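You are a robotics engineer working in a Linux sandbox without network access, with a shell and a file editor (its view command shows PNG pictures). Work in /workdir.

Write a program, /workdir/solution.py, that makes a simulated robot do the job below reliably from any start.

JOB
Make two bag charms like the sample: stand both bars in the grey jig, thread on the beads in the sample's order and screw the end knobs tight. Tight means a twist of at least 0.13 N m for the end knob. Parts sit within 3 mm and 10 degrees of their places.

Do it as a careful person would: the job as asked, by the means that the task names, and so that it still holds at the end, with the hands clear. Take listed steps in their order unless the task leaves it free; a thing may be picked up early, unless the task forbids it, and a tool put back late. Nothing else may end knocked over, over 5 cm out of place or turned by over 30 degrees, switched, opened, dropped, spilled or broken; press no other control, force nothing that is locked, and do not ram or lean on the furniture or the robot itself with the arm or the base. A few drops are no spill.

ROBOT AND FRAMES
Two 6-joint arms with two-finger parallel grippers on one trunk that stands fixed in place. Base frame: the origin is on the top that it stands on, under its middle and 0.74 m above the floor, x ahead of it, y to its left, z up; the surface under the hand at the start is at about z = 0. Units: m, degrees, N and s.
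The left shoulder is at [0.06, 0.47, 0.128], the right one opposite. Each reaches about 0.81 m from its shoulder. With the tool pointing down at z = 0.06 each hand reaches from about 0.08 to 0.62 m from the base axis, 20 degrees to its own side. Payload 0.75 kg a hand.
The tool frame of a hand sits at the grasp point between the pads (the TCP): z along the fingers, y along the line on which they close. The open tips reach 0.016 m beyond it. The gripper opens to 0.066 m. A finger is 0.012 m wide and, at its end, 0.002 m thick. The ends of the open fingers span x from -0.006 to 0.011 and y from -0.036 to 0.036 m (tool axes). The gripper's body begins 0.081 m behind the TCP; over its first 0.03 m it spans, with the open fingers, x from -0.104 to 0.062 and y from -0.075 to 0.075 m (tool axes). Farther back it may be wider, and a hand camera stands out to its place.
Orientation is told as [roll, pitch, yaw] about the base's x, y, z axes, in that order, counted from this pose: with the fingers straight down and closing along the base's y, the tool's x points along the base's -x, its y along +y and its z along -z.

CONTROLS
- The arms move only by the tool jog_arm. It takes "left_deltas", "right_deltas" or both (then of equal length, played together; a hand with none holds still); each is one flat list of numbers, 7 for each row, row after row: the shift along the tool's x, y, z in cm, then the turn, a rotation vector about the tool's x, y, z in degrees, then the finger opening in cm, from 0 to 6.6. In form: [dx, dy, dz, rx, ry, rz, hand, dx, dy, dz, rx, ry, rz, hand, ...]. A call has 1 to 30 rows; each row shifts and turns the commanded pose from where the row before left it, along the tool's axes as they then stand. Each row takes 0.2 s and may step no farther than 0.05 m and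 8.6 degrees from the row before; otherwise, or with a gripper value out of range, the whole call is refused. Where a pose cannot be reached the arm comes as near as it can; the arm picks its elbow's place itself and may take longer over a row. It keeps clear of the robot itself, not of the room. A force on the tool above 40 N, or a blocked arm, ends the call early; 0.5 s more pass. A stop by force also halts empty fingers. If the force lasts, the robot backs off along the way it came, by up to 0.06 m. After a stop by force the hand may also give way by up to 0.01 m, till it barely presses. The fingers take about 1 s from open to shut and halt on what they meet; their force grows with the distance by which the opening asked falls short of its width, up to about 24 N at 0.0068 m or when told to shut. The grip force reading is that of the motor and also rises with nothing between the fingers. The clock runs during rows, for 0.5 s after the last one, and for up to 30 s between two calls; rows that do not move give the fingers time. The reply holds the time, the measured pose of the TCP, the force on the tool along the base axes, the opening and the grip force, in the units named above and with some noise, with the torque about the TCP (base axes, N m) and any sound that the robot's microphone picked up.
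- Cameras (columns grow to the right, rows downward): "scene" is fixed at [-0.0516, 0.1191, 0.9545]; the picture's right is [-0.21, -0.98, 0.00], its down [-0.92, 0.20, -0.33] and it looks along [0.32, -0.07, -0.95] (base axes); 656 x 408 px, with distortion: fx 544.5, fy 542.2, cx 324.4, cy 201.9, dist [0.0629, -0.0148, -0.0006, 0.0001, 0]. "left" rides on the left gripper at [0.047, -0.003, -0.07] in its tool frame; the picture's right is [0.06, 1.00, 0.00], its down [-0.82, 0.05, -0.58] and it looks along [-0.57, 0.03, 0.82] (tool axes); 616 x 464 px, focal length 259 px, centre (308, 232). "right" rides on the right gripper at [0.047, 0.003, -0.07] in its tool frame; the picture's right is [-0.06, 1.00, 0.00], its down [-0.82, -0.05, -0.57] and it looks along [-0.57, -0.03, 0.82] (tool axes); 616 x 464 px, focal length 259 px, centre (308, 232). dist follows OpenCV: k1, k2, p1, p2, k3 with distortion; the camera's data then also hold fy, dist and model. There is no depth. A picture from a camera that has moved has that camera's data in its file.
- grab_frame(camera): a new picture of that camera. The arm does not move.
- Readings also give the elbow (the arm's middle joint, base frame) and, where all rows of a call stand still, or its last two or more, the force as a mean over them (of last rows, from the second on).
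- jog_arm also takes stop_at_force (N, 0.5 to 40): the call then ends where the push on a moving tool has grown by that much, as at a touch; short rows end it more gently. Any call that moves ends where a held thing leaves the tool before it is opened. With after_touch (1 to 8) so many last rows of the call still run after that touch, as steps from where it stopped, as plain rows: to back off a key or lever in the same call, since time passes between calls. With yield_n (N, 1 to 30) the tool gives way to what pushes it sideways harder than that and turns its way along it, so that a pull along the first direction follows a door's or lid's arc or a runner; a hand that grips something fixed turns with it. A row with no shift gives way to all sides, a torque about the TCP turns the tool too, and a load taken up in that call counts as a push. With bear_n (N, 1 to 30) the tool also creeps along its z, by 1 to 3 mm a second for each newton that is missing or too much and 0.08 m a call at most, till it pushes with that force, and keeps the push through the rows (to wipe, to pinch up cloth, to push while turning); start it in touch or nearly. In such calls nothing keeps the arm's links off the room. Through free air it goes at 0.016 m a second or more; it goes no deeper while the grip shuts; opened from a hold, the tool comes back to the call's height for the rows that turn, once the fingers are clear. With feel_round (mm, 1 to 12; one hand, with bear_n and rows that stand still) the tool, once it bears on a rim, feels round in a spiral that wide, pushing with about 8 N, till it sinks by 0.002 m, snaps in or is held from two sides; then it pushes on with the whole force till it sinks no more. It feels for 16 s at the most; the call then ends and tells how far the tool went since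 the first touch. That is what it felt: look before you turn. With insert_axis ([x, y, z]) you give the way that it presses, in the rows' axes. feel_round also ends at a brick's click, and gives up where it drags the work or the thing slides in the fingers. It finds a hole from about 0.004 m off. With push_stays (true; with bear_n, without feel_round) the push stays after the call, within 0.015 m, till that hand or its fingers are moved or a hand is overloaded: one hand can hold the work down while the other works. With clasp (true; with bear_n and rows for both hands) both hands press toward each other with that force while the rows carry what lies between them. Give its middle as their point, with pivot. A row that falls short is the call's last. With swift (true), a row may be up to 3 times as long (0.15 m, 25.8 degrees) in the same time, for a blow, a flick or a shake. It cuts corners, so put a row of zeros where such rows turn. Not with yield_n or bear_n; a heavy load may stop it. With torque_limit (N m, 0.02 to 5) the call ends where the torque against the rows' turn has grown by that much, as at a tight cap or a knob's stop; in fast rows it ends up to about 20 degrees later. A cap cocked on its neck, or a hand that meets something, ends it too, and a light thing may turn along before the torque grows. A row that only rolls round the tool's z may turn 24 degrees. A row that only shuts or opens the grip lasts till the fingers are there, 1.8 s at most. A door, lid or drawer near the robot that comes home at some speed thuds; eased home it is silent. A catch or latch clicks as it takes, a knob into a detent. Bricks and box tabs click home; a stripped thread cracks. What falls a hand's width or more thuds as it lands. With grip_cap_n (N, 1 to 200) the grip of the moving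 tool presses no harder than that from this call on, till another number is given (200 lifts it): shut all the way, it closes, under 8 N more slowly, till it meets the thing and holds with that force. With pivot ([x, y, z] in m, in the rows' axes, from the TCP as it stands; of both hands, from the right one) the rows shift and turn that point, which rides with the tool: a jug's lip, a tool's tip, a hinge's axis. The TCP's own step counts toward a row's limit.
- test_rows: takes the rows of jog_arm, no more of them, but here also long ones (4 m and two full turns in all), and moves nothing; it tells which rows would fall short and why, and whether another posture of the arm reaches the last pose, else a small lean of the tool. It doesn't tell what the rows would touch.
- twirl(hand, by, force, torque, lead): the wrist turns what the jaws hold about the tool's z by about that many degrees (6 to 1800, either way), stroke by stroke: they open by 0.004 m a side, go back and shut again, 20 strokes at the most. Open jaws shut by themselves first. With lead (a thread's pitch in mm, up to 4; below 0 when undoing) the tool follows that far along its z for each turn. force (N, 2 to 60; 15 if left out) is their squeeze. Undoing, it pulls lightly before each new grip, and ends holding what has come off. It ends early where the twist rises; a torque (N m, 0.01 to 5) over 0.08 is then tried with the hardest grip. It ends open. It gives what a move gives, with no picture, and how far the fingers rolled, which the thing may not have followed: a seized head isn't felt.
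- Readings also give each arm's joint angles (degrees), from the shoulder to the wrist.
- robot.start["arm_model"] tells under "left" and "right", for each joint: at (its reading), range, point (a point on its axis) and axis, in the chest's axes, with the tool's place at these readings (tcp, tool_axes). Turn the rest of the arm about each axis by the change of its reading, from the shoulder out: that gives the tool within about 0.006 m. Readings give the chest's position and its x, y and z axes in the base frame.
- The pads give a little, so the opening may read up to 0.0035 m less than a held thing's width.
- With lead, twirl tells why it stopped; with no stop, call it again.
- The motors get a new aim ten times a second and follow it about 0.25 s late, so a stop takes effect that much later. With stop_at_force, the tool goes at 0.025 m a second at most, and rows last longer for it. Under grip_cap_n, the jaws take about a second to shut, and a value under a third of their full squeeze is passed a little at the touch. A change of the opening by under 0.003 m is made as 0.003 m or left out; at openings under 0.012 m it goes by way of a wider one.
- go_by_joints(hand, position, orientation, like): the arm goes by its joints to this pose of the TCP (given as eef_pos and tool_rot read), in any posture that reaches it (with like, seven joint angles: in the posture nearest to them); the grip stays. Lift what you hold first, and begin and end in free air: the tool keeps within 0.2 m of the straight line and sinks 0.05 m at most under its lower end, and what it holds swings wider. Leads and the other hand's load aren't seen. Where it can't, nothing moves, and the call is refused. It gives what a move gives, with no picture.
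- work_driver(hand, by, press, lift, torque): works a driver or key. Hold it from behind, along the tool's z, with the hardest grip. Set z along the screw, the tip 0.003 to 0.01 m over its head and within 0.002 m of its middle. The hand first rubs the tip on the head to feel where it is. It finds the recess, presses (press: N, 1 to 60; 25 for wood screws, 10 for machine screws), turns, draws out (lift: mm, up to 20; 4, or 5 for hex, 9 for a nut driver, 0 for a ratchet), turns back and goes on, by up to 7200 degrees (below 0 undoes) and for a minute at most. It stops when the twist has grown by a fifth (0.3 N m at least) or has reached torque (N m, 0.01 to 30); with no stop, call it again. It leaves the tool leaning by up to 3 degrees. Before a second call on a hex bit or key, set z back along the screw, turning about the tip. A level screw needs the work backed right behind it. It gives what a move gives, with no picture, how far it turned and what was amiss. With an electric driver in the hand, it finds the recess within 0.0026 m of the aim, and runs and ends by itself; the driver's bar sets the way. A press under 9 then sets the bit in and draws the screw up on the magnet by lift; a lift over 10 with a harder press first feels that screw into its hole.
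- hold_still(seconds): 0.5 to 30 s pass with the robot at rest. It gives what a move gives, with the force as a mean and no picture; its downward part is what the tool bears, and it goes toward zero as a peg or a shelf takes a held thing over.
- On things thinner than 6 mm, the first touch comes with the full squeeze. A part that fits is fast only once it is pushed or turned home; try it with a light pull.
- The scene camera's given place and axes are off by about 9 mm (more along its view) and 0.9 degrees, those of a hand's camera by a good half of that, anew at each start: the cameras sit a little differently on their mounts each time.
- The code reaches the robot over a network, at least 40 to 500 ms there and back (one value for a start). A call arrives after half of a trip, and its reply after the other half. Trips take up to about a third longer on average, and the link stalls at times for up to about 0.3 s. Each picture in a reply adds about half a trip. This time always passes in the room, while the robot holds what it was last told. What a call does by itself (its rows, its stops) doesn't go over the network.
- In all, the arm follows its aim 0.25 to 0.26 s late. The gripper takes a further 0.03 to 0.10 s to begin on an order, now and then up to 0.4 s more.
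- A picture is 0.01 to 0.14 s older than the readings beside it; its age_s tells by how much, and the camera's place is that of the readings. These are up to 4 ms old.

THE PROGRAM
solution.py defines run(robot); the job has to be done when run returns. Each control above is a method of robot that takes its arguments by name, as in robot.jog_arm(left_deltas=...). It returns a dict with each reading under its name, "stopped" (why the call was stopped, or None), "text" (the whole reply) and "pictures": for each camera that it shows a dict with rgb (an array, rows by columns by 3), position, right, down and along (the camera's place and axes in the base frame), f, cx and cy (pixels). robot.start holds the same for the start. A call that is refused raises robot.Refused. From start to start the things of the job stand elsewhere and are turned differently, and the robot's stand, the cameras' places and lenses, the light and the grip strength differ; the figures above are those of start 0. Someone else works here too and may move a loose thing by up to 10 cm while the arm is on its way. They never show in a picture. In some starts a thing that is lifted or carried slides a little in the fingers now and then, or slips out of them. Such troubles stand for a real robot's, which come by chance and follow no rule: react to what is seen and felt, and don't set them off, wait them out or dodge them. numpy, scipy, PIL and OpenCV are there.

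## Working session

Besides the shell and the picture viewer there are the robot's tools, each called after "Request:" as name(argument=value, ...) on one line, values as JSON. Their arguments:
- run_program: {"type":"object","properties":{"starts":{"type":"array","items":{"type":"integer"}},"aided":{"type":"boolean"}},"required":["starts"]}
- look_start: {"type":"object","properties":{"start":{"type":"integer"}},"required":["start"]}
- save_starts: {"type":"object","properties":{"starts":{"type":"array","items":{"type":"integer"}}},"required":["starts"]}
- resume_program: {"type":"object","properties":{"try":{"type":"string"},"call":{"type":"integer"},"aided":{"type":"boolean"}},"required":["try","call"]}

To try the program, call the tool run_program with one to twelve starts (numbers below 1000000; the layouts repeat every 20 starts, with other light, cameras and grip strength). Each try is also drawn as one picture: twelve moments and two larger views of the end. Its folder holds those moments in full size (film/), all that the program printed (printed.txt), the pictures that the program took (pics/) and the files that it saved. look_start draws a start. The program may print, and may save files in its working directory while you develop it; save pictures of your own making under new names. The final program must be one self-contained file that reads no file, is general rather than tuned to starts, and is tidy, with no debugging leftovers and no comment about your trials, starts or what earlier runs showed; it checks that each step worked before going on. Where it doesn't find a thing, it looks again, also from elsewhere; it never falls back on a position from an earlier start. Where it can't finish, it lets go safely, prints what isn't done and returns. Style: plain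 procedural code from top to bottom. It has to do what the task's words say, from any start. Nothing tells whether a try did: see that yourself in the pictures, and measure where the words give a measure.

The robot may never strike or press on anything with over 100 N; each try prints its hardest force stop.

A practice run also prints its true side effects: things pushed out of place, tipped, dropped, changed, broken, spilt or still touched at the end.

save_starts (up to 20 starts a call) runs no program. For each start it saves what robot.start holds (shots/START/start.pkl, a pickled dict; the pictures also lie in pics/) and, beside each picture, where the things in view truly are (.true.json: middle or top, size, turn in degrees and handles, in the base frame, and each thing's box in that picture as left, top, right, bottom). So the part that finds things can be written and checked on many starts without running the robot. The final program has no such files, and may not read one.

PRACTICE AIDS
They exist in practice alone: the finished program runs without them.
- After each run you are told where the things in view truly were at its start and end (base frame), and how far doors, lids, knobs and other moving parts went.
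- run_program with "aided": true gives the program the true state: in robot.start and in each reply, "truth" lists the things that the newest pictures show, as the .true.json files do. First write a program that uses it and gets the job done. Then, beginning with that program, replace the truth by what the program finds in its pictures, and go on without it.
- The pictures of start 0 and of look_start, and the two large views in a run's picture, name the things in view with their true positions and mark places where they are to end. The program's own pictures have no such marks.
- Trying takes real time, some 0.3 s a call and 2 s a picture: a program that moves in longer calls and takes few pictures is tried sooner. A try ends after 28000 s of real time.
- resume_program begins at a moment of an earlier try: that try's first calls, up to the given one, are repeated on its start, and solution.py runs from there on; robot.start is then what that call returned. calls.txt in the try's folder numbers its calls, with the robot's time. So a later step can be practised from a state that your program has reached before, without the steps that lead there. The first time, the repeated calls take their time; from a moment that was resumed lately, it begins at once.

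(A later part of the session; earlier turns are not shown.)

```bash
cd /workdir; kill -- -$(cat /tmp/bash_jobs.1000/76fd3d49be01/pid) 2>/dev/null; cp final_v1.py solution.py; cat src/c_vision.py src/d_things.py
```

```text
# ---------------------------------------------------------------- measuring in pictures

def look(arm):
    return make_view(arm, arm.robot.grab_frame(camera=arm.name)["pictures"][arm.name])


def table_colour(rgb):
    colours = rgb[::4, ::4].reshape(-1, 3)
    grey = colours.mean(axis=1)
    bright = (grey > np.percentile(grey, 60)) & (colours.max(axis=1) <= max(250, np.percentile(colours, 70)))
    return np.median(colours[bright] / grey[bright, None], axis=0) * np.median(grey[bright])


def make_view(arm, picture):
    """A picture with its camera. Colours are scaled so that the table is white, with the value 1."""
    view = SimpleNamespace(arm=arm, focal=picture["f"], grip=arm.width)
    view.centre = np.array([picture["cx"], picture["cy"]]) - 0.5
    rgb = np.asarray(picture["rgb"], np.float32)
    if len(arm.whites) < 12:
        arm.whites.append(table_colour(rgb))
    view.rgb = cv2.GaussianBlur(rgb / np.median(arm.whites, axis=0), (0, 0), 0.7)
    view.grey = view.rgb.mean(axis=2)
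    view.warmth = view.rgb[..., 0] - view.rgb[..., 2]
    joints = solve_joints(arm, told_camera(picture) @ inverse(arm.told_mount), arm.joints)
    view.joints = arm.joints if joints is None else joints
    place_view(view)
    view.free = beside_fingers(view)
    return view


def beside_fingers(view):
    """A mask of the pixels that the fingers do not hide."""
    corners = np.array([[7.5, 0, 16], [7.5, 3, 16], [-6, 0, 16], [-6, 3, 16], [13, 3, -34], [15, 50, -34],
                        [-30, 5, -52], [0, 8, -75], [20, 60, -70]]) * MM + [0, view.grip / 2, 0]
    mask = np.ones(view.grey.shape, np.float32)
    for side in (-1, 1):
        pixels = project(view, apply(view.tool, corners * [1, side, 1]))
        cv2.fillConvexPoly(mask, cv2.convexHull(np.round(pixels).astype(np.int32)), 0)
    return cv2.erode(mask, np.ones((7, 7), np.uint8))


def place_view(view):
    view.tool = tool_pose(view.arm, view.joints)
    view.camera = view.tool @ view.arm.mount


def project(view, points):
    seen = apply(inverse(view.camera), points)
    return seen[..., :2] / np.maximum(seen[..., 2:], 1e-3) * view.focal + view.centre


def sight_lines(view, pixels):
    flat = (np.asarray(pixels, float) - view.centre) / view.focal
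    return unit(np.concatenate([flat, np.ones(flat.shape[:-1] + (1,))], -1)) @ view.camera[:3, :3].T


def on_level(view, pixels, height):
    """The points at this height that the pixels show."""
    lines = sight_lines(view, pixels)
    return view.camera[:3, 3] + lines * (height - view.camera[2, 3]) / np.minimum(lines[..., 2:], -1e-3)


def sample(image, pixels):
    pixels = np.asarray(pixels, np.float32)
    rows = pixels.reshape(-1, pixels.shape[-2], 2)
    values = cv2.remap(image, rows, None, cv2.INTER_LINEAR, borderMode=cv2.BORDER_REPLICATE)
    return values.reshape(pixels.shape[:-1] + image.shape[2:])


def in_picture(view, pixels, margin=0):
    size = np.array(view.rgb.shape[1::-1]) - 1
    return np.all((pixels >= margin) & (pixels <= size - margin), axis=-1)


def find_edges(image, pixels, normals, reach, least, share):
    """Going along each normal, the offset of the first edge with at least this share of the strongest."""
    steps = np.arange(-reach - 1, reach + 1.1, 0.5)
    lines = pixels[:, None] + normals[:, None] * steps[:, None]
    along = normals[:, None, ::-1] * [-1, 1]
    profile = np.mean([sample(image, lines + along * k) for k in (-1, 0, 1)], axis=0)
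    change = profile[:, 2:] - profile[:, :-2]
    slope = np.linalg.norm(change, axis=2) if image.ndim == 3 else -change
    inner = slope[:, 1:-1]
    peak = (inner >= slope[:, :-2]) & (inner > slope[:, 2:])
    peak &= inner > np.maximum(share * inner.max(axis=1, keepdims=True), least)
    rows, at = np.arange(len(pixels)), peak.argmax(axis=1) + 1
    before, top, after = slope[rows, at - 1], slope[rows, at], slope[rows, at + 1]
    fraction = (before - after) / np.minimum(before - 2 * top + after, -1e-6)
    return steps[at + 1] + 0.25 * np.clip(fraction, -1, 1), peak.any(axis=1)


def fit_outline(view, image, outline, guess, spread, reaches, least, share, in_hand=False):
    """Move a thing from its guessed pose until its outline lies on the edges in the image.

    outline(eye) gives points of the outline and directions that lead out of it, both in the thing's
    own frame, for an eye at that place. spread tells how far the guess may be off, along and about
    the thing's own axes.
    """
    frame = guess
    prior = np.diag(1 / np.square(spread))
    for reach in reaches:
        points, outward = outline(apply(inverse(frame), view.camera[:3, 3]))
        pixels = project(view, apply(frame, points))
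        normals = edge_normals(view, frame, points, outward)
        shown = in_picture(view, pixels, reach + 2)
        if not in_hand:
            shown &= sample(view.free, pixels) > 0.99
        offsets, found = find_edges(image, pixels, normals, reach, least, share)
        found &= shown
        edges = pixels + normals * offsets[:, None]
        for _ in range(4):
            misses = np.sum((edges - project(view, apply(frame, points))) * normals, axis=1)
            weights = found / (1 + np.square(misses / max(0.4, reach / 5))) ** 2 / max(0.5, reach / 3) ** 2
            slopes = outline_slopes(view, frame, points, normals)
            knowledge = slopes.T @ (slopes * weights[:, None])
            pull = slopes.T @ (weights * misses) + prior @ difference(frame, guess)
            frame = frame @ nudge(np.linalg.solve(knowledge + prior, pull))
    good = found & (np.abs(misses) < 0.7)
    return SimpleNamespace(pose=frame, knowledge=knowledge, good=good, shown=shown,
                           score=good.sum() / max(shown.sum(), 1), pixels=pixels)


def best_shift(view, outline, frame, shifts):
    """The frame moved by the shift that lays most of the outline on edges, and how well it does so."""
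    points, outward = outline(apply(inverse(frame), view.camera[:3, 3]))
    normals = 1.2 * edge_normals(view, frame, points, outward)
    pixels = project(view, apply(frame, points) + shifts[:, None])
    change = np.linalg.norm(sample(view.rgb, pixels + normals) - sample(view.rgb, pixels - normals), axis=2)
    scores = np.mean(change / (change + 0.06), axis=1)
    return shifted(frame, shifts[scores.argmax()]), scores.max()


def edge_normals(view, frame, points, outward):
    """The picture's normals to an outline whose outward directions stand square to the sight lines."""
    seen = inverse(view.camera) @ frame
    return unit((outward @ seen[:3, :3].T)[:, :2])


def outline_slopes(view, frame, points, normals):
    """How far each point moves along its normal in the picture when the thing is nudged."""
    seen = inverse(view.camera) @ frame
    at = apply(seen, points)
    gradient = np.c_[normals, -np.sum(normals * at[:, :2], axis=1) / at[:, 2]] * view.focal / at[:, 2:]
    gradient = gradient @ seen[:3, :3]
    return np.c_[gradient, np.cross(points, gradient)]


def straight_edge(eye, start, end, inside, step):
    """Outline points along a straight edge of a face; inside is any point of that face."""
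    start, end = np.asarray(start, float), np.asarray(end, float)
    count = max(2, int(np.linalg.norm(end - start) / step))
    points = start + np.outer((np.arange(count) + 1) / (count + 1), end - start)
    outward = unit(np.cross(end - start, start - eye))
    outward *= np.sign(outward @ (start - inside))
    return points, np.tile(outward, (count, 1))


def rectangle(eye, middle, size, step, hole=False):
    corners = [middle + np.array([x * size[0], y * size[1], 0]) / 2
               for x, y in ((1, 1), (-1, 1), (-1, -1), (1, -1))]
    points, outward = joined(straight_edge(eye, corners[k - 1], corners[k], middle, step) for k in range(4))
    return points, -outward if hole else outward


def round_outline(eye, profile, count=40):
    """The outline of a turned body about the z axis; its profile lists radii and heights."""
    across = unit(np.cross(eye, [0, 1e-3, 1]))
    angles = (np.arange(count) + 0.5) * 2 * np.pi / count
    outward = np.outer(np.cos(angles), across) + np.outer(np.sin(angles), unit(np.cross(eye, across)))
    for _ in range(3):
        sideways = np.linalg.norm(outward[:, :2], axis=1, keepdims=True)
        radius, height = profile[np.argmax(np.c_[sideways, outward[:, 2]] @ profile.T, axis=1)].T
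        points = np.c_[unit(outward[:, :2]) * radius[:, None], height]
        lines = unit(points - eye)
        outward = unit(outward - lines * np.sum(outward * lines, axis=1, keepdims=True))
    return points, outward


def circle(eye, radius, height, count=16):
    angles = np.arange(count) * 2 * np.pi / count
    spokes = np.c_[np.cos(angles), np.sin(angles), np.zeros(count)]
    points = spokes * radius + UP * height
    outward = unit(np.cross(np.cross(UP, spokes), points - eye))
    return points, outward * np.sign(np.sum(outward * spokes, axis=1, keepdims=True))


def joined(outlines):
    return tuple(np.vstack(part) for part in zip(*outlines))


# ---------------------------------------------------------------- the jig, the holder and the sample

def warm_mask(view):
    return view.warmth > 0.2 * (view.rgb[..., 0] + view.rgb[..., 2]) + 0.03


def block_guesses(view, mask, size):
    """A pose for each patch of the mask that is about as large as a block of this size."""
    mask = cv2.morphologyEx(mask.astype(np.uint8), cv2.MORPH_OPEN, np.ones((5, 5), np.uint8))
    guesses = []
    for contour in cv2.findContours(mask, cv2.RETR_EXTERNAL, cv2.CHAIN_APPROX_NONE)[0]:
        points = on_level(view, contour[:, 0], 0.7 * size[2])[:, :2]
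        middle, sides, angle = cv2.minAreaRect((points / MM).astype(np.float32))
        short, long = np.sort(sides) * MM / np.sort(size[:2])
        near = np.linalg.norm(np.array(middle) * MM - view.camera[:2, 3]) < 0.45
        if near and 0.6 < short < 2 and 0.7 < long < 1.6:
            guesses += [flat_pose(*np.array(middle) * MM, (angle + turn) * DEG, size[2]) for turn in (0, 90)]
    return guesses


def fit_jig(view, guess, spread, reaches, slots=SLOT_PLACES):
    def outline(eye):
        holes = [rectangle(eye, np.array([x, 0, 0]), SLOT_SIZE, 2.4 * MM, hole=True) for x in slots]
        return joined([rectangle(eye, np.zeros(3), JIG_SIZE, 3.5 * MM)] + holes)
    return fit_outline(view, np.dstack([view.warmth, 0.2 * view.grey]), outline, guess, spread, reaches, 0.008, 0.5)


def find_jig(view, spread, slots=SLOT_PLACES):
    """Find the jig anywhere in the picture by its bluish tint."""
    tint = cv2.GaussianBlur(view.warmth / (view.grey + 0.05), (0, 0), 1.5)
    fits = [fit_jig(view, guess @ nudge([0, 0, 0, roll * spread[3], 0, 0]), spread, (14, 8, 5, 3, 2, 2), slots)
            for limit in (-0.035, -0.06)
            for guess in block_guesses(view, (tint < limit) & (view.grey > 0.25), JIG_SIZE)
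            for roll in (0, -1.5, 1.5)]
    best = max(fits, key=lambda fit: fit.good.sum(), default=None)
    return best if best is not None and best.score > 0.7 and best.good.mean() > 0.55 else None


def fit_block(view, size, guess, spread, reaches):
    def outline(eye):
        return rectangle(eye, np.zeros(3), size, 3 * MM)
    return fit_outline(view, view.warmth, outline, guess, spread, reaches, 0.02, 0.5)


def wooden_blocks(view, size):
    """Fits of a block of this size to each patch of wood in the picture, the best first."""
    spread = np.array([10 * MM, 10 * MM, 1.5 * MM, 0.5 * DEG, 0.5 * DEG, 20 * DEG])
    fits = [fit_block(view, size, guess, spread, (12, 8, 5, 3, 2))
            for guess in block_guesses(view, warm_mask(view), size)]
    return sorted((fit for fit in fits if fit.shown.mean() > 0.85), key=lambda fit: -fit.score)


def find_holder(view):
    fits = wooden_blocks(view, HOLDER_SIZE)
    return level(fits[0].pose, HOLDER_SIZE[2]) if fits and fits[0].score > 0.72 else None


def refit_holder(view, holder):
    """Measure the holder from close by. A shift along its length is easily missed, so a few are tried."""
    spread = np.array([4 * MM, 4 * MM, 1.5 * MM, 0.25 * DEG, 0.25 * DEG, 5 * DEG])
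    fits = [fit_block(view, HOLDER_SIZE, holder @ pose([shift * MM, 0, 0]), spread, (8, 5, 3, 2))
            for shift in (0, 4, -4, 8, -8)]
    best = max(fits, key=lambda fit: fit.score)
    return best if best.score > max(fits[0].score + 0.1, 0.9) else fits[0]


def find_sample(view):
    """The frame of the sample's foot, with x towards its dark back plate."""
    for fit in wooden_blocks(view, SAMPLE_SIZE):
        for turn in (0, np.pi):
            frame = level(fit.pose, SAMPLE_SIZE[2]) @ flat_pose(0, 0, turn)
            face = [[PLATE_PLACE, y * MM, z * MM] for y in (-28, -20, 20, 28) for z in range(15, 110, 10)]
            pixels = project(view, apply(frame, face))
            dark = (sample(view.grey, pixels) < 0.55) & (np.abs(sample(view.warmth, pixels)) < 0.08)
            if fit.score > 0.5 and dark.mean() > 0.8:
                return frame
    return None


# ---------------------------------------------------------------- bars

def bar_shows(view, slot, lowest):
    """Whether the picture shows a bar upright in this slot, from this height up."""
    heights = np.linspace(lowest, BAR_HEIGHT - 3 * MM, 12)
    side = unit(np.cross(slot[:3, 3] - view.camera[:3, 3], UP))
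    pixels = project(view, apply(slot, np.outer(heights, UP))[:, None] + np.outer(np.arange(-2, 3) * 0.7 * MM, side))
    golden = looks_like(sample(view.rgb, pixels), "knob", 25).any(axis=1)
    return golden.mean() > 0.6


def collar_shows(view, slot):
    """Whether the picture shows a bar's collar, golden or gleaming, on both sides of this slot."""
    points = np.array([[x, y, 4] for x in (-2, 0, 2) for y in (-5.5, -4.5, 4.5, 5.5)]) * MM
    pixels = project(view, apply(slot, points))
    return np.mean((sample(view.warmth, pixels) > 0.05) | (sample(view.grey, pixels) > 0.95)) > 0.7


def goldness(view):
    red, green, blue = np.moveaxis(view.rgb, -1, 0)
    return np.clip((np.minimum(red, 1.3 * green) - blue) / (red + blue + 0.1) / 0.3, 0, 1)


def tip_outline(eye):
    """The outline of a bar's threaded end, whose frame lies at the very tip."""
    end = np.array([[SHAFT_RADIUS, -30 * MM], [SHAFT_RADIUS, -2 * MM], [0.9 * MM, 0]])
    points, outward = round_outline(eye, end, 24)
    cap = points[:, 2] > -3 * MM
    sides = np.outer(np.tile([-1, 1], 5), unit(np.cross(eye, UP)))
    flanks = sides * SHAFT_RADIUS - np.outer(np.repeat(np.arange(3, 8), 2) * MM, UP)
    return np.vstack([points[cap], flanks]), np.vstack([outward[cap], sides])


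def measure_tip(view, tip):
    """Where the picture shows a bar's tip that is expected here; if it is not plain to see, just here."""
    shifts = grid(np.eye(3)[0], 5 * MM, np.eye(3)[1], 5 * MM, 0.2 * MM)
    points, outward = tip_outline(view.camera[:3, 3] - tip)
    normals = 1.2 * edge_normals(view, pose(tip), points, outward)
    pixels = project(view, tip + points + shifts[:, None])
    image = goldness(view)
    scores = np.mean(sample(image, pixels - normals) - sample(image, pixels + normals), axis=1)
    say('  tip %.2f' % scores.max(), shifts[scores.argmax()] / MM)  # dev
    return tip + shifts[scores.argmax()] if scores.max() > 0.46 else tip


# ---------------------------------------------------------------- beads and knobs

def hue_of(colours):
    red, green, blue = np.moveaxis(colours, -1, 0)
    return np.degrees(np.arctan2(np.sqrt(3) * (green - blue), 2 * red - green - blue))


def coloured(colours):
    return np.ptp(colours, axis=-1) > 0.25 * colours.max(axis=-1) + 0.04


def looks_like(colours, kind, tolerance=14):
    if kind == "white":
        return ~coloured(colours)
    return coloured(colours) & (np.abs(wrap((hue_of(colours) - KINDS[kind][3]) * DEG)) < tolerance * DEG)


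def kind_of(colour):
    """The kind of coloured thing whose hue is nearest to that of this colour."""
    return min((kind for kind in KINDS if kind != "white"),
               key=lambda kind: abs(wrap((hue_of(colour) - KINDS[kind][3]) * DEG)))


def read_stack(view, foot, count):
    """The kinds of so many beads that lie on one another from this point up, and how sure the least sure is."""
    found, sure = [], 1.0
    for _ in range(count):
        shares = {kind: side_share(view, foot, kind) for kind in BEADS}
        found.append(max(shares, key=shares.get))
        sure = min(sure, shares[found[-1]])
        foot = foot + UP * KINDS[found[-1]][1]
    return found, min(sure, 2 * side_share(view, foot + UP * 2 * MM, "knob"))


def side_share(view, foot, kind):
    """How much of the near side of a thing that stands on this point has the colour of its kind."""
    radius, height = KINDS[kind][:2]
    sight = unit(foot + UP * height / 2 - view.camera[:3, 3])
    side = unit(np.cross(sight, UP))
    points = [foot + UP * height / 2 + radius * (down * np.cross(sight, side) + across * side)
              for down in (0.4, 0.55, 0.7) for across in (-0.4, -0.2, 0, 0.2, 0.4)]
    colours = sample(view.rgb, project(view, points))
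    return np.mean(looks_like(colours, kind) & (colours.mean(axis=1) > (0.3 if kind == "white" else 0)))


def round_patches(view, mask):
    """The roundish patches of a mask that are about as large as a bead or a knob."""
    found = []
    for contour in cv2.findContours(mask.astype(np.uint8), cv2.RETR_EXTERNAL, cv2.CHAIN_APPROX_NONE)[0]:
        hull = cv2.convexHull(contour)
        moments = cv2.moments(hull)
        if moments["m00"] < 25 or cv2.contourArea(contour) < 0.6 * moments["m00"]:
            continue
        pixel = np.array([moments["m10"], moments["m01"]]) / moments["m00"]
        distance = np.linalg.norm(on_level(view, pixel, 10 * MM) - view.camera[:3, 3])
        radii = np.linalg.norm(sight_lines(view, hull[:, 0]) - sight_lines(view, pixel), axis=1) * distance
        whole = np.all(in_picture(view, hull[:, 0], 1)) and sample(view.free, hull[:, 0]).min() > 0
        if whole and distance < 0.5 and 5.5 * MM < radii.max() < 13.5 * MM and radii.min() > 0.45 * radii.max():
            inside = np.argwhere(cv2.fillConvexPoly(np.zeros(mask.shape, np.uint8), hull, 1))
            around = sample(view.rgb, pixel + (hull[:, 0] - pixel) * 1.6)
            found.append(SimpleNamespace(pixel=pixel, colours=view.rgb[inside[:, 0], inside[:, 1]],
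                                         around=np.median(around, axis=0)))
    return found


def things_in(view):
    """The beads and knobs that the picture shows, each with its kind and its pose."""
    ground = cv2.resize(cv2.medianBlur(np.uint8(np.clip(view.grey[::4, ::4], 0, 1) * 255), 25), view.grey.shape[::-1])
    bright = (view.grey > ground / 255 * 1.6) & (view.grey > 0.45)
    found = []
    for patch in round_patches(view, coloured(view.rgb) | bright):
        tinted = patch.colours[coloured(patch.colours)]
        kind = kind_of(np.median(tinted, axis=0)) if len(tinted) > 0.2 * len(patch.colours) else "white"
        on_tray = patch.around.mean() < 0.58
        if kind in ("yellow", "knob"):
            kind = "yellow" if hue_of(np.median(tinted, axis=0)) > (40 if on_tray else 45) else "knob"
        if not coloured(patch.around) and (on_tray or kind != "white"):
            floor = TRAY_FLOOR if on_tray and kind != "knob" else 0.0
            height = floor + KINDS[kind][1] / 2
            found.append(SimpleNamespace(kind=kind, height=height, pose=pose(on_level(view, patch.pixel, height))))
    return found


def profile_of(kind):
    """Radii and heights along the side of a round thing, whose frame lies in its middle."""
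    radius, height, end, _ = KINDS[kind]
    if kind == "knob":
        return KNOB_PROFILE
    if height < 1.3 * radius:
        rounding = radius - end
        return np.array([[end, -height / 2], [radius, rounding - height / 2],
                         [radius, height / 2 - rounding], [end, height / 2]])
    shares = np.linspace(-1, 1, 15)
    return np.c_[np.sqrt(radius ** 2 - (radius ** 2 - end ** 2) * shares ** 2), shares * height / 2]


def outline_of(kind):
    profile = profile_of(kind)

    def outline(eye):
        parts = [round_outline(eye, profile)]
        if kind != "knob" and abs(unit(eye)[2]) > 0.55:
            parts.append(circle(eye, BORE_RADIUS, np.sign(eye[2]) * (profile[-1, 1] - COUNTERSINK)))
        return joined(parts)
    return outline


def fit_round(view, kind, guess, shifts, spread):
    """Fit a bead or a knob, starting from the best of these shifts; colour tells how much of it has its colour."""
    outline = outline_of(kind)
    start, strength = best_shift(view, outline, guess, shifts)
    fit = fit_outline(view, view.rgb, outline, start, spread, (2.5, 2, 1.5), 0.012, 0.6, in_hand=True)
    middle = project(view, fit.pose[:3, 3])
    inner = middle + (fit.pixels[:40] - middle) * np.array([0.55, 0.8])[:, None, None]
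    fit.colour = looks_like(sample(view.rgb, inner), kind).mean()
    fit.strength = strength
    return fit


def grid(first, first_reach, second, second_reach, step=0.6 * MM):
    """Shifts along two directions."""
    return np.array([first * a + second * b for a in np.arange(-first_reach, first_reach + step / 2, step)
                     for b in np.arange(-second_reach, second_reach + step / 2, step)])
```

```bash
cd /workdir; cat src/e_calib.py src/f_room.py src/g_bars.py
```

```text
# ---------------------------------------------------------------- looking around

def camera_on(arm, point, axes, distance, sight=(-0.25, 0, 0.97)):
    """The tool's pose from which its camera sees the point well clear of the fingers."""
    return pose(point - axes @ (unit(np.array(sight)) * distance + arm.mount[:3, 3]), axes)


def look_from_above(arm, place):
    """A picture of this place on the table, taken from above everything that stands on it."""
    point = np.array([place[0], place[1], 0.0])
    outward = heading(point - arm.points[1])
    for lean in np.arange(-10, 50, 5) * DEG:
        for distance in np.arange(0.26, 0.45, 0.02):
            goal = camera_on(arm, point, tool_axes(outward, lean), distance)
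            if lowest_point(goal, hand_boxes(OPEN)) > SKY:
                break
        if joints_for(arm, goal) is not None:
            travel(arm, goal)
            break
    return look(arm)


def search(arm, finder, near):
    """Look at the places round the given one, the nearest first. Gives what the finder finds, or None."""
    places = [np.array([x, y]) for x in (0.12, 0.26, 0.4) for y in arm.side * np.array([-0.05, 0.1, 0.26])]
    for place in [near[:2]] + sorted(places, key=lambda place: np.linalg.norm(place - near[:2])):
        found = finder(look_from_above(arm, place))
        if found is not None:
            return found
    return None


def locate(arm, finder, near, what):
    found = search(arm, finder, near)
    if found is None:
        raise Trouble(f"{what} is not to be seen")
    return found


# ---------------------------------------------------------------- calibrating an arm

def calibration_poses(arm, jig, count, generator):
    """Poses that show the jig and differ as much as they can."""
    outward = heading(jig[:3, 3] - arm.points[1])
    poses, angles = [], []
    while len(poses) < 60:
        tilt = rotation(UP * outward) @ (generator.uniform([-22, -40, 0], [22, 25, 0]) * DEG)
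        axes = rotation(tilt) @ tool_axes(outward + generator.uniform(-100, 100) * DEG)
        sight = [generator.uniform(-0.3, -0.1), generator.uniform(-0.3, 0.3), 1]
        goal = camera_on(arm, jig[:3, 3], axes, generator.uniform(0.2, 0.36), sight)
        steep = (axes @ unit(np.array(sight)))[2] < -np.cos(42 * DEG)
        if steep and goal[0, 3] > 0.13 and lowest_point(goal, hand_boxes(OPEN)) > SKY:
            joints = joints_for(arm, goal)
            if joints is not None and joints[2] > 25 * DEG:
                poses.append(goal)
                angles.append(joints * [2, 2, 1.5, 1.5, 1.5, 0.6])
    angles = np.array(angles)
    chosen = [int(np.argmax(angles[:, 5]))]
    while len(chosen) < count:
        chosen.append(int(np.linalg.norm(angles[:, None] - angles[chosen], axis=2).min(axis=1).argmax()))
    chosen.sort(key=lambda k: angles[k, 5])
    return [poses[k] for k in chosen]


def sighting(view, fit):
    """What one picture tells: where the jig lies before the camera, and how much each number weighs."""
    doubt = np.linalg.inv(fit.knowledge + np.eye(6)) + np.diag(np.square([0.25 * MM] * 3 + [0.1 * DEG] * 3))
    return SimpleNamespace(view=view, seen=inverse(view.camera) @ fit.pose,
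                           weights=np.linalg.cholesky(np.linalg.inv(doubt)).T)


def sighting_miss(arm, item, jig):
    found = tool_pose(arm, item.view.joints) @ arm.mount @ item.seen
    return item.weights @ difference(found, jig if found[:3, 0] @ jig[:3, 0] > 0 else jig @ flat_pose(0, 0, np.pi))


def fit_arm(arm, sightings, jig, jig_doubt):
    """Find the errors of the joints, the camera's mount and the arm's foot that explain all sightings."""
    spread = np.r_[np.radians([3, 1, 1, 5, 2, 2]), [5 * MM] * 3, [0.6 * DEG] * 3, [5 * MM] * 3, [0.4 * DEG] * 3,
                   jig_doubt, jig_doubt, 8 * jig_doubt]

    def adopt(numbers):
        errors = numbers * spread
        arm.offsets, arm.mount, arm.base = errors[:6], arm.told_mount @ nudge(errors[6:12]), nudge(errors[12:18])
        return jig @ flat_pose(*errors[18:])

    def misses(numbers):
        moved = adopt(numbers)
        each = [sighting_miss(arm, item, moved) for item in sightings]
        return np.concatenate([miss / (1 + miss @ miss / 25) ** 0.3 for miss in each] + [numbers])

    jig = adopt(least_squares(misses, np.zeros(21), method="lm").x)
    for item in sightings:
        place_view(item.view)
    return jig


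def calibrate(arm, jig=None):
    """Learn where the hand and its camera truly are by looking at the jig from many sides."""
    rough = np.array([0.03, 0.03, 0.02, 4 * DEG, 4 * DEG, 0.1])
    close = np.array([2 * MM] * 3 + [0.7 * DEG] * 3)
    generator = np.random.default_rng(0)
    for attempt in range(3):
        seen = locate(arm, lambda view: find_jig(view, rough), WORK_MIDDLE if jig is None else jig[:3, 3], "the jig")
        seen = level(seen.pose, JIG_SIZE[2])
        known = jig is not None and np.linalg.norm(seen[:3, 3] - jig[:3, 3]) < 0.06 and attempt == 0
        views = []
        for goal in calibration_poses(arm, seen, 10, generator):
            travel(arm, goal)
            views.append(look(arm))
        fits = [(view, find_jig(view, rough)) for view in views]
        sightings = [sighting(view, fit) for view, fit in fits if fit is not None]
        if len(sightings) < 6:
            continue
        found = fit_arm(arm, sightings, jig if known else seen, 0.3 * MM if known else 50 * MM)
        fits = [(view, fit_jig(view, found, close, (3, 2, 2))) for view in views]
        sightings = [sighting(view, fit) for view, fit in fits if fit.score > 0.7]
        if len(sightings) >= 8:
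            return fit_arm(arm, sightings, found, 0.3 * MM if known else 50 * MM), views
    raise Trouble(f"the {arm.name} arm cannot be calibrated")


# ---------------------------------------------------------------- what stands where

def update_room(job):
    """Put everything that the hands must keep clear of into the room."""
    room = job.room
    room.clear()
    room["fixed"] = job.fixed
    room["sample stand"] = np.vstack([block_points(job.sample, SAMPLE_SIZE),
                                      block_points(job.sample, PLATE_SIZE, (PLATE_PLACE, 0))])
    room["sample"] = post_points(apply(job.sample, SAMPLE_STACK), 10 * MM, 0.13)
    room["jig"] = block_points(job.jig, JIG_SIZE)
    room["holder"] = block_points(job.holder, HOLDER_SIZE)
    for k in range(2):
        if job.in_holder[k]:
            room["waiting", k] = post_points(holder_slot(job, k)[:3, 3], 2 * MM, HOLDER_SIZE[2] + BAR_HEIGHT)
        if job.charms[k].standing:
            room["charm", k] = post_points(jig_slot(job, k)[:3, 3], 9 * MM, JIG_SIZE[2] + BAR_HEIGHT + 7 * MM)
    for thing in job.loose:
        room[id(thing)] = post_points(thing.pose[:3, 3], 8 * MM, thing.pose[2, 3] + 7 * MM)


def holder_slot(job, k):
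    return job.holder @ pose([HOLDER_PLACES[k], 0, 0])


def jig_slot(job, k):
    return job.jig @ pose([SLOT_PLACES[k], 0, 0])


def open_slots(job):
    return [place for place, charm in zip(SLOT_PLACES, job.charms) if not charm.standing]


def other_woodwork(views, known):
    """Points in the air that lie on wood in every picture that shows them, apart from the known things."""
    spans = np.arange(-0.05, 0.62, 0.012), np.arange(-0.56, 0.1, 0.012), np.arange(0.03, 0.175, 0.02)
    points = np.stack(np.meshgrid(*spans), axis=-1).reshape(-1, 3)
    wooden, bare = np.zeros(len(points)), np.zeros(len(points))
    for view in views:
        pixels = project(view, points)
        sight = unit(points - view.camera[:3, 3])
        shown = in_picture(view, pixels) & (sight[:, 2] < -0.45) & (sight @ view.camera[:3, 2] > 0)
        columns, rows = np.round(pixels[shown]).astype(int).T
        wood = cv2.dilate(np.uint8(view.warmth > 0.12), np.ones((5, 5), np.uint8))[rows, columns]
        wooden[shown] += view.free[rows, columns] * wood
        bare[shown] += view.free[rows, columns] * (1 - wood)
    solid = ((wooden >= 2) & (bare <= 0.2 * wooden)).reshape(len(spans[1]), len(spans[0]), -1)
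    pieces = ndimage.label(np.logical_and.accumulate(solid, axis=2), np.ones((3, 3, 3)))[0].ravel()
    points = points[(pieces > 0) & (np.bincount(pieces)[pieces] > 8)]
    return points[np.linalg.norm(points[:, None, :2] - np.array(known)[:, :2], axis=2).min(axis=1) > 0.085]


def note_things(job, view):
    """Replace what is known of the beads and knobs in this picture's field by what it shows."""
    eye = view.camera[:3, 3]
    taken = obstacles(job.room, "jig", "sample stand", *map(id, job.loose))

    def plainly_seen(thing):
        place = thing.pose[:3, 3]
        pixel = project(view, place)
        beside = np.linalg.norm(np.cross(taken - eye, unit(place - eye)), axis=1)
        return (in_picture(view, pixel, 15) and sample(view.free, pixel + circle(eye, 10.0, 0)[0][:, :2]).min() > 0
                and unit(place - eye)[2] < -0.7 and beside[taken[:, 2] > 0.015].min() > 9 * MM)

    seen = [thing for thing in things_in(view) if abs(thing.pose[1, 3]) < WORK_HALF_WIDTH and plainly_seen(thing)]
    job.loose = seen + [thing for thing in job.loose if not plainly_seen(thing)
                        and all(np.linalg.norm(thing.pose[:3, 3] - new.pose[:3, 3]) > 15 * MM for new in seen)]
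    update_room(job)


def forget(job, thing):
    job.loose = [other for other in job.loose if other is not thing]
    update_room(job)


def read_sample(job):
    """Look at the sample from the front and name its beads from the bottom up."""
    arm = job.right
    foot = apply(job.sample, SAMPLE_STACK)
    arm.grip = OPEN
    for side in (0, 25 * DEG, -25 * DEG, 45 * DEG, -45 * DEG):
        options = []
        for lean in np.radians([0, 10, 20, 30]):
            for slant in np.radians([45, 52, 60]):
                for distance in (0.15, 0.18, 0.22):
                    axes = tool_axes(heading(job.sample[:3, 0]) + side, lean)
                    sight = [-np.sin(slant - lean), 0, np.cos(slant - lean)]
                    options.append(SimpleNamespace(poses=[camera_on(arm, foot + UP * 0.03, axes, distance, sight)],
                                                   cost=abs(slant - 55 * DEG) * 3 + distance * 10 - lean))
        option = choose(arm, options, OPEN + 0.02)
        if option is None:
            continue
        travel(arm, option.poses[0])
        view = look(arm)
        order, sure = max((read_stack(view, foot + UP * rise * MM, BEADS_ON_A_BAR) for rise in (0, -1.5, 1.5, -3, 3)),
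                          key=lambda reading: reading[1])
        say('sample', order, sure)  # dev
        if sure > 0.7:
            return order
    raise Trouble("the beads of the sample cannot be made out")


def survey(job):
    """Calibrate the right arm, and find the things that stand up from the table."""
    arm = job.right
    job.jig, views = calibrate(arm)
    show_cal(arm)  # dev

    def remembering(finder):
        def find(view):
            views.append(view)
            return finder(view)
        return find

    def first_seen(finder, place):
        seen = [frame for frame in map(finder, views) if frame is not None]
        return seen[-1][:3, 3] if seen else np.array(place)

    job.holder = locate(arm, remembering(find_holder), first_seen(find_holder, [0.25, -0.17, 0]), "the bar holder")
    job.sample = locate(arm, remembering(find_sample), first_seen(find_sample, [0.42, -0.05, 0]), "the sample")
    views += [look_from_above(arm, np.array([x, -0.3])) for x in (0.36, 0.18)]
    wood = other_woodwork(views, [job.holder[:3, 3], job.sample[:3, 3]])
    job.fixed = np.vstack([wood, post_points(np.zeros(3), 0.03, 0.5), post_points(np.zeros(3), 0.055, 0.08)])
    update_room(job)
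    for view in views:
        note_things(job, view)
    say('wood', len(wood), show_loose(job))  # dev
    arm.room_floor = 0.02


def jig_in_place(job, view):
    """Measure the jig from close by. Its height is known, so what the picture says of it corrects the arm."""
    spread = np.array([4 * MM, 4 * MM, 1.5 * MM, 0.25 * DEG, 0.25 * DEG, 2 * DEG])
    fit = fit_jig(view, job.jig, spread, (8, 5, 3, 2, 2), open_slots(job))
    say('  jig %.2f n%d' % (fit.score, fit.good.sum()), difference(job.jig, fit.pose) * ([1000] * 3 + [57.3] * 3))  # dev
    if fit.score < 0.6 or fit.good.sum() < 20:
        return False
    view.arm.base = shifted(view.arm.base, UP * (JIG_SIZE[2] - fit.pose[2, 3]))
    place_view(view)
    job.jig = level(fit.pose, JIG_SIZE[2])
    update_room(job)
    return True


def facing_like(frame, earlier):
    """A block's frame, turned by half a turn if that is nearer to how it stood."""
    return frame if frame[:3, 0] @ earlier[:3, 0] > 0 else frame @ flat_pose(0, 0, np.pi)


def find_jig_again(job, arm):
    spread = np.array([10 * MM, 10 * MM, 2 * MM, 0.5 * DEG, 0.5 * DEG, 10 * DEG])
    fit = locate(arm, lambda view: find_jig(view, spread, open_slots(job)), job.jig[:3, 3], "the jig")
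    job.jig = facing_like(level(fit.pose, JIG_SIZE[2]), job.jig)
    update_room(job)


# ---------------------------------------------------------------- standing the bars

def turn_from_outward(arm, frame):
    return abs(wrap(heading(frame[:3, 1]) - np.pi / 2 - heading(frame[:3, 3] - arm.points[1])))


def find_holder_again(job, arm):
    job.holder = facing_like(locate(arm, find_holder, job.holder[:3, 3], "the bar holder"), job.holder)
    update_room(job)


def standing_plan(job, arm, held, spare=8 * MM):
    """The best way to stand a bar that is held like this in the farthest free slot, or None."""
    k = max((k for k, charm in enumerate(job.charms) if not charm.standing),
            key=lambda k: np.linalg.norm(jig_slot(job, k)[:3, 3] - arm.points[1]))
    goals = {turn: jig_slot(job, k) @ flat_pose(0, 0, turn) @ inverse(held) for turn in (0, np.pi)}
    options = [SimpleNamespace(cost=0.2 * turn_from_outward(arm, goal), poses=[goal, shifted(goal, UP * 0.06)],
                               k=k, turn=turn) for turn, goal in goals.items()]
    return choose(arm, options, BAR_OPENING, "jig", spare=spare)


def drawing_plan(job, arm):
    """The best grip on a bar in the holder with which the hand also reaches the jig, or None.

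    An upright hand whose pads lie along the tab is the most exact; a leaning one reaches farther.
    """
    grips = []
    for turn in np.arange(0, 360, 30) * DEG:
        for lean in np.array([0, 15, 30]) * DEG:
            for higher in (0, 1):
                grip = pose(UP * (BAR_GRIP + higher * 14 * MM), tool_axes(turn, lean))
                onward = standing_plan(job, arm, inverse(grip))
                if onward is not None:
                    grips.append((grip, onward.cost + 2 * higher + 4 * abs(np.sin(turn)) + 12 * lean))
    plans = []
    for k in np.flatnonzero(job.in_holder):
        options = [SimpleNamespace(cost=cost + 0.2 * turn_from_outward(arm, holder_slot(job, k) @ grip), k=k, grip=grip,
                                   poses=[holder_slot(job, k) @ shifted(grip, UP * rise) for rise in (0, 0.06)])
                   for grip, cost in grips]
        plans.append(choose(arm, options, BAR_OPENING, ("waiting", k), "holder"))
    return cheapest(plans)


def take_bar(job, arm):
    """Draw a bar out of the holder. Gives its pose in the tool's frame."""
    if not any(job.in_holder):
        job.in_holder = [True, True]
    pick = drawing_plan(job, arm)
    if pick is None:
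        find_holder_again(job, arm)
        find_jig_again(job, arm)
        raise Trouble("the hand cannot bring a bar from the holder to the jig")
    say('BAR PLAN cost %.1f' % pick.cost, 'height %.0f turn %.0f lean %.0f' % (pick.grip[2, 3] / MM, heading(pick.grip[:3, 1]) / DEG - 90, np.arccos(-pick.grip[2, 2]) / DEG))  # dev

    def over_bar(rise):
        return holder_slot(job, pick.k) @ shifted(pick.grip, UP * rise)

    arm.grip = BAR_OPENING
    travel(arm, raised(arm, over_bar(0), HOLDER_SIZE[2] + 120 * MM))
    for rise in (22 * MM, 5 * MM):
        view = look(arm)
        fit = refit_holder(view, job.holder)
        say('holder %.2f' % fit.score, difference(job.holder, fit.pose) * ([1000] * 3 + [57.3] * 3), bar_shows(view, holder_slot(job, pick.k), 15 * MM))  # dev
        if fit.score < 0.7:
            find_holder_again(job, arm)
            raise Trouble("the bar holder has moved")
        job.holder = level(fit.pose, fit.pose[2, 3])
        move(arm, over_bar(rise))
    move(arm, over_bar(0))
    settle(arm, over_bar(0), 1.2 * MM, 4)
    rep(arm, over_bar(0), 'bar grasp')  # dev
    relax(arm)
    set_grip(arm, 0)
    rep(arm, over_bar(0), 'bar shut')  # dev
    if not LEAST_ON_A_BAR < arm.width < 6 * MM:
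        job.in_holder[pick.k] = bar_shows(view, holder_slot(job, pick.k), 15 * MM)
        raise Trouble("the fingers have not closed on a bar")
    held = inverse(tool_pose(arm)) @ holder_slot(job, pick.k)
    held[1, 3] = 0
    arm.holding, arm.source = "bar", tool_pose(arm)
    job.in_holder[pick.k] = False
    update_room(job)
    step_through(arm, lambda rise: shifted(arm.source, UP * rise), (8 * MM, 20 * MM, 50 * MM))
    return held


def stand_bar(job, arm, gripped):
    """Put the held bar into a free slot of the jig. If it does not go in, it may lie farther along the pads."""
    for along in np.array([0, 0, 3.5, -3.5, 0, 6, -6]) * MM:
        held = gripped @ pose(np.cross(gripped[1, :3], UP) * along)
        put = standing_plan(job, arm, held) or standing_plan(job, arm, held, 2 * MM)
        if put is None:
            raise Trouble("the jig's slot is out of reach")

        def over_slot(rise):
            return jig_slot(job, put.k) @ flat_pose(0, 0, put.turn, rise) @ inverse(held)

        travel(arm, over_slot(60 * MM), 45 * MM)
        if not jig_in_place(job, look(arm)):
            find_jig_again(job, arm)
            continue
        step_through(arm, over_slot, (35 * MM, 26 * MM))
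        jig_in_place(job, look(arm))
        if seat_bar(arm, over_slot):
            break
        lift(arm, 25 * MM)
    else:
        raise Trouble("a bar does not go into its slot")
    relax(arm)
    set_grip(arm, BAR_OPENING)
    move(arm, over_slot(10 * MM))
    lift(arm, 0.14 - tool_pose(arm)[2, 3])
    check_bar(job, arm, put.k)


def check_bar(job, arm, k):
    """Give up unless the bar is seen to stand in its slot, from here or else from higher up."""
    job.charms[k].standing = True
    update_room(job)
    for again in (False, True):
        if again:
            find_jig_again(job, arm)
        view = look(arm)
        jig_in_place(job, view)
        if bar_shows(view, jig_slot(job, k), 15 * MM) and collar_shows(view, jig_slot(job, k)):
            return
        say('TROUBLE bar not seen')  # dev
    job.charms[k].standing = False
    raise Hopeless("a bar does not stand in the jig")


def seat_bar(arm, over_slot):
    """Lower the bar's tab into the slot, feeling round for it if it lands on the rim. Tells whether it is in."""
    try:
        step_through(arm, over_slot, np.array([22, 19, 17, 14, 11]) * MM)
        rep(arm, over_slot(11 * MM), ' in')  # dev
        if miss_of(arm, over_slot(0))[2] > 13.5 * MM:
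            send_rows(arm, [np.zeros(6)] * 3, bear_n=4, feel_round=3, insert_axis=(-tool_pose(arm)[2, :3]).tolist())
            arm.lead = np.zeros(6)
        else:
            step_through(arm, over_slot, (5 * MM, -1 * MM))
    except Dropped:
        return True
    rep(arm, over_slot(0), 'bar in')  # dev
    return miss_of(arm, over_slot(0))[2] < 7 * MM


def move_bar(job):
    arm = bring_out(job, job.right)
    stand_bar(job, arm, take_bar(job, arm))
```

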